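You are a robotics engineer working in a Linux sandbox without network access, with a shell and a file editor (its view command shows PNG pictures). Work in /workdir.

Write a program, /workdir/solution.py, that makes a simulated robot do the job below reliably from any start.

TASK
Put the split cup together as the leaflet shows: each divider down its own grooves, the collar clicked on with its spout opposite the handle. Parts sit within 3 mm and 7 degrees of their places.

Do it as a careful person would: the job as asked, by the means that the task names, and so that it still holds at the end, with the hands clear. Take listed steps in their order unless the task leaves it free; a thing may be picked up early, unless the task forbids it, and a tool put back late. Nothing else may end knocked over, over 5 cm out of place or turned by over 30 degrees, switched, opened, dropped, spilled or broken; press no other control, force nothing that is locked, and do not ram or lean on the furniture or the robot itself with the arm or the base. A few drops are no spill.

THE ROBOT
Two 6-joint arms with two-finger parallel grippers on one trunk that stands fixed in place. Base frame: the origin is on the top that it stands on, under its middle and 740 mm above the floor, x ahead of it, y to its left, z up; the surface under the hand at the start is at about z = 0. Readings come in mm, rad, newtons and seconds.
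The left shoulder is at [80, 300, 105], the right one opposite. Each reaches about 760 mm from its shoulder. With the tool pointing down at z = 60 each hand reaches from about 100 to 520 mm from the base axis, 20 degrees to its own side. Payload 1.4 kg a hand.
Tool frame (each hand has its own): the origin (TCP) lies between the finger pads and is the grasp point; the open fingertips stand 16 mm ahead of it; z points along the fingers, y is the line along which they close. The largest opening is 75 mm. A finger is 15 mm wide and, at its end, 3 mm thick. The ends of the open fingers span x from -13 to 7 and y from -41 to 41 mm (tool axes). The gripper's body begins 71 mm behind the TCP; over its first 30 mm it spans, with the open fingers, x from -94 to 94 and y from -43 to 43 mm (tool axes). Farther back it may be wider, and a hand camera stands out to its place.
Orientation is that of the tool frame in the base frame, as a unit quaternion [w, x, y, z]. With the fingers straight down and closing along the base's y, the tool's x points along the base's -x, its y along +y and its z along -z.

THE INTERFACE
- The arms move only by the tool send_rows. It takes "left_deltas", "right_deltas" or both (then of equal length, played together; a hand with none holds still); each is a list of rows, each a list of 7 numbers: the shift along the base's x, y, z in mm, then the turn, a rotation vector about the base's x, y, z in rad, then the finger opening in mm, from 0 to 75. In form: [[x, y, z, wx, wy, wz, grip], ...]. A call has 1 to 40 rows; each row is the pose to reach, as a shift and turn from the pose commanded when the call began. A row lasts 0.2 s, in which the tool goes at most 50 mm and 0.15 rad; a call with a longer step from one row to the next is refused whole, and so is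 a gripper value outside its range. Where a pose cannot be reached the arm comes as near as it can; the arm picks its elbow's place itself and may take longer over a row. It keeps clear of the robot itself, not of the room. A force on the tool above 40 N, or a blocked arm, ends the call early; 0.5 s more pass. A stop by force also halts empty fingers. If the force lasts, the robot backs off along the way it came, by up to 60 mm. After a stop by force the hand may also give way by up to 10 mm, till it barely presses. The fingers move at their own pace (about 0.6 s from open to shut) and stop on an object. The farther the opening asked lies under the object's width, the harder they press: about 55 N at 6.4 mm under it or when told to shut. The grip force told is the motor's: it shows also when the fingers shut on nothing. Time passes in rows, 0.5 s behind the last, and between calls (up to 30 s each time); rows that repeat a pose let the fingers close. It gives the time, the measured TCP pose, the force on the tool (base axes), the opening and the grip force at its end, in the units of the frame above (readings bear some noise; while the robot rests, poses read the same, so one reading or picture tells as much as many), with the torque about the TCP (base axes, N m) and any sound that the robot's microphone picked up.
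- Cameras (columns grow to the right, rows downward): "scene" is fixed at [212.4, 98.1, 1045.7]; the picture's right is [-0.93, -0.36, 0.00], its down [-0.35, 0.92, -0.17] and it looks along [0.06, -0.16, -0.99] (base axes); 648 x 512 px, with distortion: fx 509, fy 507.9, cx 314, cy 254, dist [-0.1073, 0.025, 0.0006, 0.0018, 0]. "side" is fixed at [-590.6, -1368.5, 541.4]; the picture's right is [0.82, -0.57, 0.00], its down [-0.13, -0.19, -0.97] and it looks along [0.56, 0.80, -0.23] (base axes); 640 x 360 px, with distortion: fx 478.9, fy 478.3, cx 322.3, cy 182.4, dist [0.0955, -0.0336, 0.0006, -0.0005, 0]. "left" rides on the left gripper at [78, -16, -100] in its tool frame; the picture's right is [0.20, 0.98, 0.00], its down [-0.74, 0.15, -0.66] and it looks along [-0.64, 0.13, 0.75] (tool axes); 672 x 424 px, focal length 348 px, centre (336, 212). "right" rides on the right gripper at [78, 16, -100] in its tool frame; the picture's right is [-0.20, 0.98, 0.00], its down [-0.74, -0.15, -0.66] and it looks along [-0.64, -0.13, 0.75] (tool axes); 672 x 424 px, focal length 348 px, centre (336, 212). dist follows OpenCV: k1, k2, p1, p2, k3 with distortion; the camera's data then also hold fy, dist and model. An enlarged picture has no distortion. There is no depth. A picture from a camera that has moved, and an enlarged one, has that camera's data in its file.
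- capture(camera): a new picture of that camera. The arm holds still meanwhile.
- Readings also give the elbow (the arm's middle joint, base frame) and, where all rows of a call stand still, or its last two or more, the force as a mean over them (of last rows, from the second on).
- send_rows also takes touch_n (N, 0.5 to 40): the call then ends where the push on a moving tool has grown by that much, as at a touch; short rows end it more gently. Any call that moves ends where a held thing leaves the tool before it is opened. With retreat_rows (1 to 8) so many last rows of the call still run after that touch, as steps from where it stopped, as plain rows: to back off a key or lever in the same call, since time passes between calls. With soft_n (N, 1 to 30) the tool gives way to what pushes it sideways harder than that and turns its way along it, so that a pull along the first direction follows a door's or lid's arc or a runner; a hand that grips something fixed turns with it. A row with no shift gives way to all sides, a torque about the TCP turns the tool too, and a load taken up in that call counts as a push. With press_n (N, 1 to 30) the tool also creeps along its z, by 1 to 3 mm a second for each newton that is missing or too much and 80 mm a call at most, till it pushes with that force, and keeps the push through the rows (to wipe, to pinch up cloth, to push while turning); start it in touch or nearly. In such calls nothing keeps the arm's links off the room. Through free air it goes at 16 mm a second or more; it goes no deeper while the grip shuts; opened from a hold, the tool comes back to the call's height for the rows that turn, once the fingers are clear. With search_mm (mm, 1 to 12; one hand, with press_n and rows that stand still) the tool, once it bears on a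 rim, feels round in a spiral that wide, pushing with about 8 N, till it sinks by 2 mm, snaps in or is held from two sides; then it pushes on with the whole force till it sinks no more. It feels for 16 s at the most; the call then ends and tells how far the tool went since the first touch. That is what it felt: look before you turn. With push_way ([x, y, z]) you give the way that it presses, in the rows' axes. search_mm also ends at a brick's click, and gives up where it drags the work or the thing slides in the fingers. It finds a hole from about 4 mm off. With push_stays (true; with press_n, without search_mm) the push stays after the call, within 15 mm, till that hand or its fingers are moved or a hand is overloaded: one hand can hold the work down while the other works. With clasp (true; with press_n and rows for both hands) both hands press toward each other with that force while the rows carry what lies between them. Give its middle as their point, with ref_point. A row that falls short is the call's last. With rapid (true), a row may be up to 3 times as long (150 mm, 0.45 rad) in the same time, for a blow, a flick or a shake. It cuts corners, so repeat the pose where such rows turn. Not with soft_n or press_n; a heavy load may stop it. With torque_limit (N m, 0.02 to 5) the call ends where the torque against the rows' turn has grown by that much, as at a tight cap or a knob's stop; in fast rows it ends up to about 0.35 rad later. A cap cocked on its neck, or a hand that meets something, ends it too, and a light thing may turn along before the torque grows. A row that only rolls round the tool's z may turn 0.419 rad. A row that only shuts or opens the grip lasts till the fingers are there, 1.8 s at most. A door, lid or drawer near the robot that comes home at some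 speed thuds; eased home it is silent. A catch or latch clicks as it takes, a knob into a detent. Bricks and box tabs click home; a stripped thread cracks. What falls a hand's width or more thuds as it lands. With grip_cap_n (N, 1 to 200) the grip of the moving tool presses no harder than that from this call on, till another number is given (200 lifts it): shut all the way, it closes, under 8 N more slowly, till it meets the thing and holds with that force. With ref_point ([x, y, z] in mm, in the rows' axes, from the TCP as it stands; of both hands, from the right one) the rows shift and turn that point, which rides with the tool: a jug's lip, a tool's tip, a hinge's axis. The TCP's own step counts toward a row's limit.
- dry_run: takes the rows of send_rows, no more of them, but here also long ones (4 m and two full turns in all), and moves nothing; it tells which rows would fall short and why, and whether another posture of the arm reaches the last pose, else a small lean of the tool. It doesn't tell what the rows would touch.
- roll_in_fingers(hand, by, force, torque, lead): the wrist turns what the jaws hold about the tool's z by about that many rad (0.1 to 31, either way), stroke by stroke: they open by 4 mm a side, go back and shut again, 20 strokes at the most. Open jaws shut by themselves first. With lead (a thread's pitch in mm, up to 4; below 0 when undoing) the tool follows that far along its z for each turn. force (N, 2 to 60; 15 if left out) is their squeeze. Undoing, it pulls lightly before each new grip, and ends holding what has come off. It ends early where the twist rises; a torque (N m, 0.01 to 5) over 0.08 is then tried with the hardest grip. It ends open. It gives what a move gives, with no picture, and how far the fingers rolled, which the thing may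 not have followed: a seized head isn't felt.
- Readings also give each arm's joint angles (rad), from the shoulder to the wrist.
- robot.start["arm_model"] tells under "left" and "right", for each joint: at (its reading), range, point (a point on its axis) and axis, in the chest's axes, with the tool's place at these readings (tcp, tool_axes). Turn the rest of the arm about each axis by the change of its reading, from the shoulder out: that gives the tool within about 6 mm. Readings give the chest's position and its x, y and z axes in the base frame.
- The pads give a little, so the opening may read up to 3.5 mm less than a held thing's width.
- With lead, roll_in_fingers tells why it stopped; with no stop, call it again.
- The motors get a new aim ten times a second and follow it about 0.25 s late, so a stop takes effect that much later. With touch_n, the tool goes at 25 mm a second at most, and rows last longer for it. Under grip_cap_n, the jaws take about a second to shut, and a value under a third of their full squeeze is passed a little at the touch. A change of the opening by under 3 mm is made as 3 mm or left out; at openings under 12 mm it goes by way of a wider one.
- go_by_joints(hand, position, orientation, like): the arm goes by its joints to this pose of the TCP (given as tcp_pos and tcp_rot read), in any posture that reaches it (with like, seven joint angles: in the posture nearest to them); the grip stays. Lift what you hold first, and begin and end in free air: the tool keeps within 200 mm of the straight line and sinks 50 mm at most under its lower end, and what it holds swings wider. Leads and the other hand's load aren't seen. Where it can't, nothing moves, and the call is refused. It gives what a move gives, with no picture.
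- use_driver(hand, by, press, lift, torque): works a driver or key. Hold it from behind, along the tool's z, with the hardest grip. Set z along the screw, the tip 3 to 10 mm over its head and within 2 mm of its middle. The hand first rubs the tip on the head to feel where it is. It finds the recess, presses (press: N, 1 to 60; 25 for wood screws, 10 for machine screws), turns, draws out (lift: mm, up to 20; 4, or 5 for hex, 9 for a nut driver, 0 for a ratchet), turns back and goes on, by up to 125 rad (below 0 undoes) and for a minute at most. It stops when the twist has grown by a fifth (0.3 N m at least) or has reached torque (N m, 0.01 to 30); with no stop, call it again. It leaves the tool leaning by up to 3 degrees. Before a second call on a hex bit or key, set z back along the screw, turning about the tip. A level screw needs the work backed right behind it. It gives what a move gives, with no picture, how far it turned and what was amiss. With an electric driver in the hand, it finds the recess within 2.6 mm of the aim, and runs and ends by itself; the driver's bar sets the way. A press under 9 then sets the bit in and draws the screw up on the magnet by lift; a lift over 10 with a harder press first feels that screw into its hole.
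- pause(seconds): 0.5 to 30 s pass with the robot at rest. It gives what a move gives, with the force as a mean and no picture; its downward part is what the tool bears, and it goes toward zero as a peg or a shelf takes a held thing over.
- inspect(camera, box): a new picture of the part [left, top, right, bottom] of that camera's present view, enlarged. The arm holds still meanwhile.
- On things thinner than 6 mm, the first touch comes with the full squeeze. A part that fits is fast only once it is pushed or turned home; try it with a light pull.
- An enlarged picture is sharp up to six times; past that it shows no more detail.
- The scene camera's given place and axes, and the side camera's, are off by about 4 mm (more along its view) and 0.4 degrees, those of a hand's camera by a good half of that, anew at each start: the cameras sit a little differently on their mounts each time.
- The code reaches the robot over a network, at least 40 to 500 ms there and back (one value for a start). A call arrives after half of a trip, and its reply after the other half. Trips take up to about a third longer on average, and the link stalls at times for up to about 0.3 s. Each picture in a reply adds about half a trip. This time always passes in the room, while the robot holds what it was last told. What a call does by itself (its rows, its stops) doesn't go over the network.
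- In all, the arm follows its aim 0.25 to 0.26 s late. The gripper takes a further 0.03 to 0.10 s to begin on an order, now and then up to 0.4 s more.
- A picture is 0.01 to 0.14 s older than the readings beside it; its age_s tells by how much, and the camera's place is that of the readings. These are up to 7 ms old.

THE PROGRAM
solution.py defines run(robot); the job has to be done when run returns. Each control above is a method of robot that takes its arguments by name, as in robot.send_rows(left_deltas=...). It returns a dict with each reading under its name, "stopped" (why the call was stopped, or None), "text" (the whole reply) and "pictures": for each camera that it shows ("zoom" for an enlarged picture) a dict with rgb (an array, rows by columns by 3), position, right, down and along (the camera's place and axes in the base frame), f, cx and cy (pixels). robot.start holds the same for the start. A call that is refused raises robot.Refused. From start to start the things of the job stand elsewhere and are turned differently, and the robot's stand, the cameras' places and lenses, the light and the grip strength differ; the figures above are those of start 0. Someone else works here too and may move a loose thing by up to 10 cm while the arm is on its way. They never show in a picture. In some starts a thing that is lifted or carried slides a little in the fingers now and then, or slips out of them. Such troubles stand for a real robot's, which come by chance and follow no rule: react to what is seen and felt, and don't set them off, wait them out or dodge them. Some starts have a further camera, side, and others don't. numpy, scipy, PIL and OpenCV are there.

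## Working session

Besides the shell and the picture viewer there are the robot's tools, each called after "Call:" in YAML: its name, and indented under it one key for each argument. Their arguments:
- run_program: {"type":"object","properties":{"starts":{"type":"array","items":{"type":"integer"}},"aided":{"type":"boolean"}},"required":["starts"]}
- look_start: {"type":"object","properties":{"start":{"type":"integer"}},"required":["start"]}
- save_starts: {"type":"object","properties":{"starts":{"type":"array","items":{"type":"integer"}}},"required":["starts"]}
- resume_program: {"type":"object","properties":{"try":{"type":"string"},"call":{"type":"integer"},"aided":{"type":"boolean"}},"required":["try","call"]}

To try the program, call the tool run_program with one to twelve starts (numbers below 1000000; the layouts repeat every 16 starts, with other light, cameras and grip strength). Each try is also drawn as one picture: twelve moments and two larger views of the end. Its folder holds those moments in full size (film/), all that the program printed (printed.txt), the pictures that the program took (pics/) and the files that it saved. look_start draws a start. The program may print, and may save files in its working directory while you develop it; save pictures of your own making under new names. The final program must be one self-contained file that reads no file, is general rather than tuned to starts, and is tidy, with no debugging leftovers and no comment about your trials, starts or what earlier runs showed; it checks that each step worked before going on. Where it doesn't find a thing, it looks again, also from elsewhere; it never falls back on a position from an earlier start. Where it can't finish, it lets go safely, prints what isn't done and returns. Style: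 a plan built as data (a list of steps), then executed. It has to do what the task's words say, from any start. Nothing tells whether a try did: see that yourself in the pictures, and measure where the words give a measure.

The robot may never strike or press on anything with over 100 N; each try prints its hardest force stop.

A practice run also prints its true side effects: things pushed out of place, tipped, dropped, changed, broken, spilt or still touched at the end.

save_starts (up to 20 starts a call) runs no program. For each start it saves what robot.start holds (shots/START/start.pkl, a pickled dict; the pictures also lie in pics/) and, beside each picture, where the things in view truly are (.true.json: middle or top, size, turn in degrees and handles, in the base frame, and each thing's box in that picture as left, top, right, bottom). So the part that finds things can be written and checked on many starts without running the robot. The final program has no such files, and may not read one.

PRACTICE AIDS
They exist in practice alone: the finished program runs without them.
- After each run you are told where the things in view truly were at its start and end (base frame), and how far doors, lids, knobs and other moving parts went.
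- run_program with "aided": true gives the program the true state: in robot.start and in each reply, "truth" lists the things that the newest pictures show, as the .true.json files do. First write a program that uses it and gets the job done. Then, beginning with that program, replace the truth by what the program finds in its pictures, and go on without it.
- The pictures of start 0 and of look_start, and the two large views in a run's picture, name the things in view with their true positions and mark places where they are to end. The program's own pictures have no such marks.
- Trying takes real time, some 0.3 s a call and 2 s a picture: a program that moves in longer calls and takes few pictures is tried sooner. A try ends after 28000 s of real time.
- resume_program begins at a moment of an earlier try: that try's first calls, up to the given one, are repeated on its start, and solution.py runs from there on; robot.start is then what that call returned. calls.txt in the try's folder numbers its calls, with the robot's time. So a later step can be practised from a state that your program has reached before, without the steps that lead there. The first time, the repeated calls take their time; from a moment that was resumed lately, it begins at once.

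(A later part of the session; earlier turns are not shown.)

View /workdir/v/hand.png

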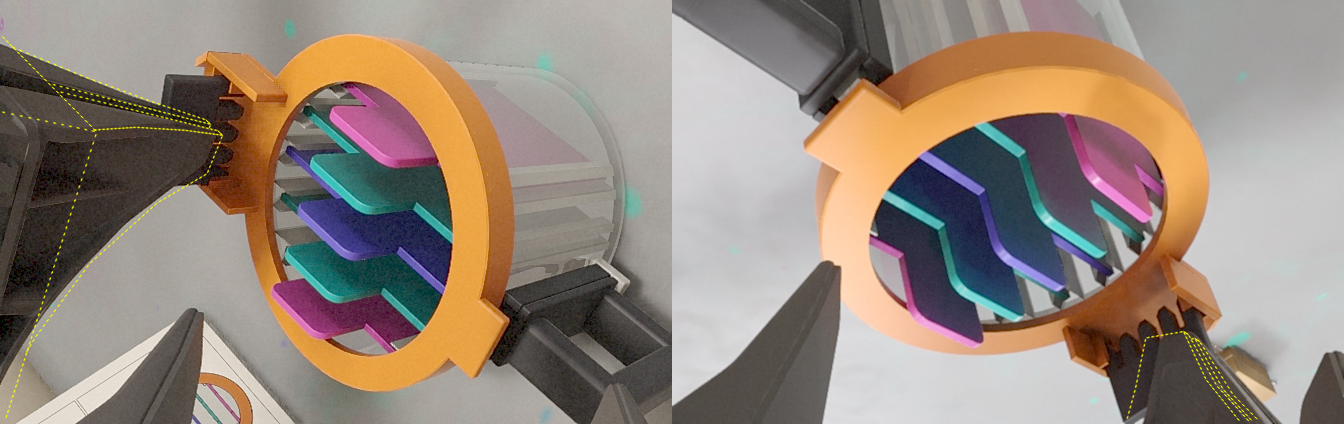

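```bash
cd /workdir && ls && ls src tools exp runs && wc -l src/*.py
```

```text
exp
log.txt
pics
runs
shots
solution.py
src
src_ctx2
src_ctx3
src_ctx4
start0
tools
v
exp:
base.py
debug.py
e1.py
e10.py
e2.py
e3.py
e4.py
e5.py
e6.py
e7.py
e8.py
e9.py
kin.py

runs:
001_start0
003_start4
004_start4
005_start0
006_start0
006_start16
007_start1
007_start8
008_start16
008_start17
008_start18
008_start19
008_start20
008_start21
008_start22
008_start23
009_start24
009_start25
009_start26
009_start27
009_start28
009_start29
009_start30
009_start31
010_start0
011_start0
012_start32
013_start32
014_start0
015_start0
016_start0
017_start0
018_start0
019_start33
019_start34
019_start35
019_start36
020_start0
021_start37
021_start38
021_start39
021_start40
021_start41
021_start43
021_start49
021_start51
022_start37
022_start39
022_start49
022_start52
022_start53
022_start54
022_start55
022_start56
022_start57
022_start58
023_start0

src:
a_geom.py
b_shape.py
c_view.py
d_parts.py
e_arm.py
f_room.py
g_find.py
h_bench.py
i_job.py
j_work.py

tools:
build.sh
cupfit.py
dev.py
ed.py
false_test.py
held_test.py
mont.py
parts.py
plan_test.py
resume.sh
summ.py
   79 src/a_geom.py
  105 src/b_shape.py
  226 src/c_view.py
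   89 src/d_parts.py
  284 src/e_arm.py
  140 src/f_room.py
  107 src/g_find.py
  189 src/h_bench.py
  212 src/i_job.py
  334 src/j_work.py
 1765 total
```

```bash
cd /workdir && cat src/a_geom.py src/b_shape.py src/c_view.py src/d_parts.py
```

```text
"""Puts the split cup together: dividers, handle, collar and comb, in the leaflet's order."""
import copy
import itertools
from collections import Counter, namedtuple

import cv2
import numpy as np
from scipy.spatial import ConvexHull
from scipy.spatial.transform import Rotation

# ---------------------------------------------------------------- poses (4 x 4, mm)


def turn(vector):
    return cv2.Rodrigues(np.asarray(vector, float))[0]


def turn_of(matrix):
    return Rotation.from_matrix(matrix).as_rotvec()


def pose(place=(0, 0, 0), axes=None):
    result = np.eye(4)
    result[:3, 3] = place
    if axes is not None:
        result[:3, :3] = axes
    return result


def upright(x, y, z, yaw):
    return pose((x, y, z), turn((0, 0, yaw)))


def inv(frame):
    return pose(-frame[:3, :3].T @ frame[:3, 3], frame[:3, :3].T)


def apply(frame, points):
    return np.asarray(points, float) @ frame[:3, :3].T + frame[:3, 3]


def yaw_of(frame):
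    return np.arctan2(frame[1, 0], frame[0, 0])


def tilt_of(frame):
    return np.arccos(np.clip(frame[2, 2], -1, 1))


def wrap(angle):
    return (angle + np.pi) % (2 * np.pi) - np.pi


def unit(vectors):
    return vectors / np.maximum(np.linalg.norm(vectors, axis=-1, keepdims=True), 1e-9)


def gap(first, second):
    """Shift and turn that lead from the first pose to the second."""
    return second[:3, 3] - first[:3, 3], turn_of(second[:3, :3] @ first[:3, :3].T)


def moved(frame, shift=(0, 0, 0), spin=(0, 0, 0)):
    return pose(frame[:3, 3] + shift, turn(spin) @ frame[:3, :3])


def squared(frame):
    """The pose without the rounding errors that long chains of poses gather."""
    return pose(frame[:3, 3], turn(turn_of(frame[:3, :3])))


def flattened(frame):
    return upright(*frame[:2, 3], 0, yaw_of(frame))


def heading(angle):
    return np.array([np.cos(angle), np.sin(angle)])


# ---------------------------------------------------------------- edge models


def box(xs, ys, zs):
    return np.array([(x, y, z) for x in xs for y in ys for z in zs], float)


def bevelled(xs, ys, zs, bevel):
    low, high = np.array([xs, ys, zs], float).T
    return np.vstack([box(*zip(low + bevel * (1 - axis), high - bevel * (1 - axis))) for axis in np.eye(3)])


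def mirrored(points, axis):
    result = np.array(points, float)
    result[:, axis] *= -1
    return result


def ring_pieces(inner, outer, zs, count=24):
    angles = np.linspace(0, 2 * np.pi, count + 1)
    inner = inner / np.cos(np.pi / count)
    return [np.array([(r * np.cos(a), r * np.sin(a), z) for r in (inner, outer) for a in pair for z in zs])
            for pair in zip(angles, angles[1:])]


def circle(radius, z, count=72):
    angles = np.linspace(0, 2 * np.pi, count + 1)
    return np.c_[radius * np.cos(angles), radius * np.sin(angles), np.full(count + 1, z)]


class Solid:
    """A union of convex pieces, for telling what it contains and what it hides."""

    def __init__(self, pieces):
        self.pieces = [np.asarray(piece, float) for piece in pieces]
        planes = [np.unique(ConvexHull(piece).equations.round(5) + 0.0, axis=0) for piece in self.pieces]
        self.planes = np.vstack(planes).astype(np.float32)
        self.first = np.cumsum([0] + [len(p) for p in planes[:-1]])

    def heights(self, points):
        return np.asarray(points, np.float32) @ self.planes[:, :3].T + self.planes[:, 3]

    def distance(self, points):
        return np.maximum.reduceat(self.heights(points), self.first, axis=1).min(axis=1)

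    def hides(self, points, eye, margin=-0.08):
        start, end = self.heights(points) - margin, self.heights([eye]) - margin
        rate = end - start
        crossing = -start / np.where(np.abs(rate) < 1e-6, 1e-6, rate)
        enters = np.maximum.reduceat(np.where(rate <= -1e-6, crossing, 0), self.first, axis=1)
        leaves = np.minimum.reduceat(np.where(rate > -1e-6, crossing, 1), self.first, axis=1)
        return (np.minimum(leaves, 1) > np.maximum(enters, 0)).any(axis=1)


def hull_edges(piece):
    hull = ConvexHull(piece)
    for face, corners in enumerate(hull.simplices):
        for k, other in enumerate(hull.neighbors[face]):
            if other > face and hull.equations[face, :3] @ hull.equations[other, :3] < 0.985:
                yield piece[np.delete(corners, k)]


def spaced(edges, spacing):
    points, ways = [np.zeros((0, 3))], [np.zeros((0, 3))]
    for a, b in edges:
        count = int(round(np.linalg.norm(b - a) / spacing))
        points.append(a + np.outer((np.arange(count) + 0.5) / max(count, 1), b - a))
        ways.append(np.tile(unit(b - a), (count, 1)))
    return np.vstack(points), np.vstack(ways)


class Shape:
    """Points along the edges of a part. Pieces give edges and hide; fillers only hide; lines only show."""

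    def __init__(self, pieces=(), lines=(), fillers=(), spacing=2.0, plain=False):
        self.plain = plain
        self.solid = Solid([*pieces, *fillers])
        points, ways = spaced([edge for piece in self.solid.pieces[:len(pieces)] for edge in hull_edges(piece)], spacing)
        keep = self.sharp(points, ways)
        more, more_ways = spaced([pair for line in lines for pair in zip(line, line[1:])], spacing)
        outside = self.solid.distance(more) > -0.1 if len(more) else []
        self.points = np.vstack([points[keep], more[outside]])
        self.ways = np.vstack([ways[keep], more_ways[outside]])
        self.middle = (self.points.min(axis=0) + self.points.max(axis=0)) / 2
        self.bulk = self.points[ConvexHull(self.points).vertices]

    def joined(self, others):
        """This shape with others, given with their poses in its frame."""
        whole = copy.copy(self)
        whole.plain = self.plain and not others
        whole.solid = Solid(self.solid.pieces + [apply(at, piece) for shape, at in others for piece in shape.solid.pieces])
        whole.points = np.vstack([self.points, *[apply(at, shape.points) for shape, at in others]])
        whole.ways = np.vstack([self.ways, *[shape.ways @ at[:3, :3].T for shape, at in others]])
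        return whole

    def sharp(self, points, ways):
        """Drops what lies inside the part or on a seam between two of its pieces."""
        across = unit(np.cross(ways, (0.31, 0.53, 0.79)))
        up = np.cross(ways, across)
        angles = np.linspace(0, 2 * np.pi, 36, endpoint=False)
        filled = np.mean([self.solid.distance(points + 0.25 * (np.cos(a) * across + np.sin(a) * up)) < 1e-3
                          for a in angles], axis=0)
        return (np.abs(filled - 0.5) > 0.04) & (filled < 0.9)


# ---------------------------------------------------------------- pictures and fitting


class View:
    """A picture with its camera."""

    def __init__(self, picture):
        self.rgb = np.ascontiguousarray(picture['rgb'])
        axes = np.array([picture['right'], picture['down'], picture['along']], float).T
        self.frame = pose(picture['position'], Rotation.from_matrix(axes).as_matrix())
        self.focal = np.array([picture['f'], picture.get('fy', picture['f'])])
        self.centre = np.array([picture['cx'], picture['cy']]) - PIXEL_MIDDLE
        self.dist = np.array(picture.get('dist', np.zeros(5)), float)
        self.size = np.array(self.rgb.shape[1::-1])
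        self.tones = cv2.GaussianBlur(self.rgb.astype(np.float32) + 10, (0, 0), 0.8)

    @property
    def eye(self):
        return self.frame[:3, 3]

    def project(self, points):
        local = apply(inv(self.frame), points)
        flat = local[..., :2] / np.maximum(local[..., 2:], 1.0)
        if self.dist.any():
            k1, k2, p1, p2, k3 = self.dist
            x, y = flat[..., 0], flat[..., 1]
            r2 = np.minimum(x * x + y * y, 1.2)
            gain = 1 + r2 * (k1 + r2 * (k2 + r2 * k3))
            flat = np.stack([x * gain + 2 * p1 * x * y + p2 * (r2 + 2 * x * x),
                             y * gain + p1 * (r2 + 2 * y * y) + 2 * p2 * x * y], axis=-1)
        return flat * self.focal + self.centre

    def on_level(self, pixels, z):
        """Where the rays through these pixels meet the height z."""
        flat = (np.asarray(pixels, float).reshape(-1, 2) - self.centre) / self.focal
        flat = cv2.undistortPoints(flat[:, None], np.eye(3), self.dist)[:, 0]
        rays = np.c_[flat, np.ones(len(flat))] @ self.frame[:3, :3].T
        return self.eye + rays * ((z - self.eye[2]) / rays[:, 2:])

    def within(self, pixels, margin=0):
        return ((pixels >= margin) & (pixels <= self.size - 1 - margin)).all(axis=-1)

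    def scale(self, point):
        """Pixels to a millimetre at that point."""
        return self.focal[0] / max((point - self.eye) @ self.frame[:3, 2], 1.0)


PIXEL_MIDDLE = 0.5
TONE_GAIN = 115.0


def sample(image, pixels):
    pixels = pixels.astype(np.float32)
    return cv2.remap(image, pixels[..., 0], pixels[..., 1], cv2.INTER_LINEAR, borderMode=cv2.BORDER_REPLICATE)


def outline(view, shape, frame, covers=()):
    """The edge points of a shape that the view shows: their indices, pixels and normals in the picture."""
    points = apply(frame, shape.points)
    pixels = view.project(points)
    ways = view.project(points + shape.ways @ frame[:3, :3].T * 0.1) - pixels
    lengthwise = np.linalg.norm(ways, axis=1) > 0.025 * view.scale(apply(frame, shape.middle))
    seen = np.flatnonzero(view.within(pixels, 3) & lengthwise)
    for solid, place, margin in [(shape.solid, frame, -0.08), *covers]:
        if len(seen):
            seen = seen[~solid.hides(apply(inv(place), points[seen]), apply(inv(place), view.eye), margin)]
    ways = unit(ways[seen])
    return seen, pixels[seen], np.c_[-ways[:, 1], ways[:, 0]]


def filled_sides(view, shape, frame, seen):
    """For each edge point, whether the shape shows ahead of its normal and behind it."""
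    eye, points = apply(inv(frame), view.eye), shape.points[seen]
    aside = 0.4 * unit(np.cross(points - eye, shape.ways[seen]))
    return [shape.solid.hides(eye + 1.5 * (points + side - eye), eye, 0) for side in (aside, -aside)]


def profiles(view, pixels, normals, reach):
    """The colours along each normal, from reach pixels behind its point to as many ahead."""
    lines = pixels[:, None] + np.arange(-reach, reach + 1)[None, :, None] * normals[:, None]
    along = np.c_[normals[:, 1], -normals[:, 0]]
    return np.mean([sample(view.tones, lines + k * along[:, None]) for k in (-3, -1.5, 0, 1.5, 3)], axis=0)


def edges_across(profile):
    """Offsets and strengths of the steps in colour along each profile, leaving out two pixels at each end."""
    steps = (profile[:, 2:] - profile[:, :-2]) / 2
    slope, contrast = np.linalg.norm(steps, axis=2), np.linalg.norm(steps / profile[:, 1:-1], axis=2)[:, 1:-1] * TONE_GAIN
    before, here, after = slope[:, :-2], slope[:, 1:-1], slope[:, 2:]
    peak = (here > before) & (here >= after)
    fine = 0.5 * (before - after) / np.minimum(before - 2 * here + after, -1e-6)
    strength = np.where(peak, contrast ** 2 / (contrast ** 2 + EDGE_CONTRAST ** 2), 0)
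    return np.arange(peak.shape[1]) - peak.shape[1] // 2 + np.where(peak, fine, 0), strength ** 2


def paint_match(profile, ahead, behind):
    """For a part of one colour: how well the two sides of each step agree with where that colour has to be."""
    light = np.log(profile).mean(axis=2, keepdims=True)
    colours = np.dstack([np.log(profile) - light, light])
    middle = colours.shape[1] // 2
    paint = np.median(np.vstack([colours[ahead, middle + 4], colours[behind, middle - 4]]), axis=0)
    vivid = np.linalg.norm(paint[:3])
    like = np.exp(-np.square((colours - paint) / [*[0.15 + 0.4 * vivid] * 3, 0.7 + 1.5 * vivid]).sum(axis=2) ** 2)
    inside = np.maximum(like, 0.6 * np.clip((profile.max(axis=2) - GLARE) / 40, 0, 1))
    return np.prod([np.where(filled[:, None], inside[:, side], 1 - 0.9 * like[:, side])
                    for filled, side in ((ahead, slice(4, None)), (behind, slice(-4)))], axis=0)


GLARE = 200.0
EDGE_CONTRAST = 3.0
CREASE_WORTH = 0.25
FINE = (1.0, 0.5, 0.3)


def fit(views, shape, frame, spread, covers=(), blur=(2.0, *FINE), prior=None):
    """Moves a shape onto the edges in the views. Spread is how far it may lie from the prior pose: along its
    own x, y, z in mm and about them in rad. Blur is the stages' tolerance in mm. Gives the pose and the share
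    of its edges that were found."""
    prior = frame if prior is None else prior
    axes = np.kron(np.eye(2), prior[:3, :3])
    stiffness = axes / np.square(spread) @ axes.T
    share = 0.0
    for width in blur:
        found = []
        for view in views:
            seen, pixels, normals = outline(view, shape, frame, covers)
            if len(seen) > 8:
                sigma = max(width * view.scale(apply(frame, shape.middle)), 0.7)
                profile = profiles(view, pixels, normals, int(3 * sigma + 4))
                (offsets, strength), (ahead, behind) = edges_across(profile), filled_sides(view, shape, frame, seen)
                if shape.plain:
                    strength *= paint_match(profile, ahead, behind)
                found.append((view, shape.points[seen], pixels, normals, sigma, offsets, strength,
                              np.where(ahead & behind, CREASE_WORTH, 1.0)))
        if not found:
            return frame, 0.0
        for _ in range(8):
            middle = apply(frame, shape.middle)
            pull = np.r_[apply(prior, shape.middle) - middle, gap(frame, prior)[1]]
            matrix, vector, shares = stiffness.copy(), stiffness @ pull, []
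            for view, local, pixels, normals, sigma, offsets, strength, worth in found:
                points = apply(frame, local)
                now = view.project(points)
                misses = offsets - ((now - pixels) * normals).sum(axis=1)[:, None]
                weights = strength * np.exp(-0.5 * (misses / sigma) ** 2)
                total = weights.sum(axis=1)
                trust = total / (total + 0.1)
                miss = (weights * misses).sum(axis=1) / np.maximum(total, 1e-9)
                rates = np.stack([((view.project(points + 0.01 * axis) - now) * normals).sum(axis=1) * 100
                                  for axis in np.eye(3)], axis=1)
                rates = np.c_[rates, np.cross(points - middle, rates)]
                weighted = rates * (worth * trust / (2 * sigma ** 2))[:, None]
                matrix += weighted.T @ rates
                vector += weighted.T @ miss
                shares.append((worth @ trust, worth.sum()))
            step = np.linalg.solve(matrix, vector)
            frame = pose(middle + step[:3], turn(step[3:])) @ pose(-middle) @ frame
            share = np.divide(*np.sum(shares, axis=0))
    return frame, share


BEARINGS = 12


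def edge_maps(view, shrink, slack):
    """For each bearing of a normal, how much each spot of the shrunk picture looks like such an edge."""
    tones = cv2.resize(np.log(view.tones) * TONE_GAIN, None, fx=1 / shrink, fy=1 / shrink, interpolation=cv2.INTER_AREA)
    dx, dy = (cv2.Sobel(tones, cv2.CV_32F, *order) / 8 for order in ((1, 0), (0, 1)))
    xx, xy, yy = (cv2.GaussianBlur((a * b).sum(axis=2), (0, 0), 0.7) for a, b in ((dx, dx), (dx, dy), (dy, dy)))
    power, bearing = np.hypot(xx - yy, 2 * xy), np.arctan2(2 * xy, xx - yy)
    strength = power / (power + EDGE_CONTRAST ** 2)
    maps = [strength * np.cos(bearing - 2 * np.pi * k / BEARINGS).clip(0) ** 3 for k in range(BEARINGS)]
    maps = [cv2.GaussianBlur(m, (0, 0), slack) for m in maps]
    return [m - 0.7 * cv2.GaussianBlur(m, (0, 0), 4 * slack + 3) for m in maps]


def search(view, shape, frames, reach, covers=(), grain=1.5, best=4):
    """Slides each guess over the picture by up to reach mm. Gives the best as (score, guess, from, to),
    the last two being the pixels of the shape's middle."""
    scale = view.scale(apply(frames[0], shape.middle))
    shrink = max(1.0, scale * grain / 1.5)
    span = int(reach * scale / shrink) + 1
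    maps = [np.pad(m, span + 1) for m in edge_maps(view, shrink, max(0.8, 0.6 * grain * scale / shrink))]
    results = []
    for frame in frames:
        _, pixels, normals = outline(view, shape, frame, covers)
        if len(pixels) < 20:
            continue
        every = len(pixels) // 500 + 1
        spots = np.round((pixels[::every] + 0.5) / shrink - 0.5).astype(int) + 1
        bins = np.round(np.arctan2(normals[::every, 1], normals[::every, 0]) / np.pi * BEARINGS).astype(int) % BEARINGS
        weights = np.bincount(bins, minlength=BEARINGS).clip(3) ** -0.5
        score = np.zeros((2 * span + 1, 2 * span + 1), np.float32)
        for (u, v), k in zip(spots, bins):
            score += weights[k] * maps[k][v:v + 2 * span + 1, u:u + 2 * span + 1]
        score /= weights[bins].sum()
        start = view.project(apply(frame, shape.middle))
        for _ in range(2):
            v, u = np.unravel_index(score.argmax(), score.shape)
            results.append((float(score[v, u]), frame, start, start + (np.array([u, v]) - span) * shrink))
            cv2.circle(score, (int(u), int(v)), 4, -1, -1)
    return sorted(results, key=lambda result: -result[0])[:best]


def swung(view, frame, start, end):
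    """The pose turned about the camera so that what showed at one pixel shows at the other."""
    a, b = (unit(view.on_level(pixel, view.eye[2] - 1)[0] - view.eye) for pixel in (start, end))
    return pose(view.eye, turn(np.cross(a, b))) @ pose(-view.eye) @ frame


def rolled(view, frame, middle, angle):
    return pose(view.eye, turn(unit(middle - view.eye) * angle)) @ pose(-view.eye) @ frame


def slid(view, frame, start, end, middle):
    """The pose shifted likewise, without turning."""
    return moved(frame, apply(swung(view, frame, start, end), middle) - apply(frame, middle))


def sighted(view, shape, guesses, reach, spread, covers=(), swing=False):
    """The best pose in space for a shape near the guesses, and the share of its edges found there."""
    starts = [swung(view, *hit) if swing else slid(view, *hit, shape.middle)
              for _, *hit in search(view, shape, guesses, reach, covers, best=3)]
    results = [fit([view], shape, start, spread, covers) for start in starts]
    return max([(guesses[0], 0.0), *results], key=lambda result: result[1])

# ---------------------------------------------------------------- the parts, each in its own frame
# Origins lie at the foot. In the finished cup all x axes point from the handle to the spout.

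GROOVE_PITCH = 17.0
RIM = 95.0


def both_sides(pieces, axis=1):
    return [side for piece in pieces for side in (piece, mirrored(piece, axis))]


def cup_shape():
    ribs = []
    for groove, end in ((0, 44.2), (1, 40.65), (-1, 40.65), (2, 29.4), (-2, 29.4)):
        for side in (-1, 1):
            wall = np.sqrt(51.4 ** 2 - (groove * GROOVE_PITCH + side * 3.25) ** 2)
            profile = ((2, 5.2), (4.5, 5.2), (2, 87.3), (4.5, 91.3))
            ribs.append(np.array([(x, groove * GROOVE_PITCH + side * y, z) for x in (end, wall) for y, z in profile]))
    neck = np.vstack([box((-52, -58.2), (-3.5, 3.5), (20, 90.1)), box((-52, -58.2), (-1, 1), (94.8,))])
    head = np.vstack([box((-58.1, -62.2), (-8, 8), (20, 74.2)), box((-59, -61.2), (-4, 4), (82,))])
    stop = box((-52, -68.1), (-12, 12), (14.9, 19.9))
    return Shape([*both_sides(ribs, 0), neck, head, stop],
                 [circle(53.1, RIM), circle(50, RIM), circle(53.1, 2)], spacing=3.0)


def plate(corners, thickness):
    return np.array([(side * x, y, z) for x, z in corners for side in (-1, 1) for y in (-thickness / 2, thickness / 2)])


def divider_shape(half):
    return Shape([plate(((half - 3, 0.2), (half, 4), (half, 83.8)), 2.9),
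                  plate(((14.8, 83.8), (14.8, 105), (13.9, 106.9), (12, 107.8)), 2.9)], spacing=1.5, plain=True)


def rack_shape():
    bounds = [-100, *[slot + side * 2.1 for slot in RACK_SLOTS for side in (-1, 1)], 100]
    blocks = [box((-59.6, 59.6), bounds[k:k + 2], (8, 26.8)) for k in range(0, len(bounds), 2)]
    return Shape([box((-59.6, 59.6), (-100, 100), (0, 8)), *blocks], spacing=3.0)


def handle_shape():
    channel = both_sides([box((19.9, 27.95), (8.9, 11.95), (1.25, 63.35)), box((25.3, 27.95), (4.2, 8.9), (1.25, 63.35))])
    bars = [bevelled((-27.95, 19.8), (-9.1, 9.1), zs, 2.5) for zs in ((0.05, 11.05), (52.75, 63.45))]
    return Shape([box((17.25, 19.9), (-11.95, 11.95), (1.25, 63.35)), *channel, *bars,
                  bevelled((-27.95, -13.75), (-9.1, 9.1), (0.05, 63.45), 2.5)], spacing=1.5, plain=True)


def collar_shape():
    wall = box((44.3, 71.9), (20, 23), (14, 27.9))
    nose = np.vstack([box((71.9,), (20, 23), (14, 27.9)), box((90,), (8.9, 12), (14, 18))])
    floor = np.array([(x, side * y, z) for x, y in ((50, 23), (71.9, 23), (90, 12)) for side in (-1, 1) for z in (11, 14)])
    profile = ((3, 14), (5.5, 14), (3, 24.8), (5.5, 27.9), (4.8, 27.9))
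    ribs = [np.array([(62 + side * x, y, z) for y in (16.5, 20) for x, z in profile]) for side in (-1, 1)]
    top = circle(58, 14)
    lines = [top[5:34], top[39:68], circle(58, 0), circle(45, 14), circle(45, 11)]
    fillers = ring_pieces(45.1, 57.9, (11, 14)) + ring_pieces(54, 57.9, (0, 11))
    return Shape([floor, box((-67, -55), (-12, 12), (11, 14)), *both_sides([wall, nose, *ribs])], lines, fillers,
                 plain=True)


def comb_shape():
    tooth = np.vstack([box((-2.5, 2.5), (-2.5, 2.5), (2.9, 12.3)), box((-1.25, 1.25), (-1.25, 1.25), (0,))])
    return Shape([box((-2.5, 2.5), (-19, 19), (12.3, 31.8)), *[tooth + (0, 8.55 * k, 0) for k in range(-2, 3)]],
                 spacing=1.0, plain=True)


def holder_shape():
    return Shape([box((-16.2, 16.2), (-25.2, 25.2), (0, 8)), *both_sides([box((3.2, 16.2), (-25.2, 25.2), (8, 19.2))], 0)],
                 spacing=1.5)


def leaflet_shape():
    return Shape([np.vstack([box((-210, 210), (-96, -94), (1,)), box((-210, 210), (54, 56), (262,))])], spacing=8.0)


def hand_solid(opening):
    """Fingers and body in the tool frame."""
    sections = [box((wing, 8), (0, thickness), (z,))
                for z, wing, thickness in ((16, -7, 3), (-3, -19, 6.5), (-26, -41, 13), (-42, -66, 20), (-51, -90, 24), (-62, -90, 24))]
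    finger = [np.vstack(pair) + (0, opening / 2, 0) for pair in zip(sections, sections[1:])]
    return Solid([*both_sides(finger), box((-94, 18), (-48, 48), (-62, -100))])


RACK_SLOTS = (-84, -42, 0, 42, 84)
CUP, RACK, HANDLE, COLLAR = cup_shape(), rack_shape(), handle_shape(), collar_shape()
COMB, HOLDER, LEAFLET = comb_shape(), holder_shape(), leaflet_shape()
CUP_WALL = Solid(ring_pieces(50, 53, (0, RIM - 1)))
DIVIDERS = {'purple': divider_shape(48.75), 'teal': divider_shape(45.25), 'pink': divider_shape(34.15)}
```

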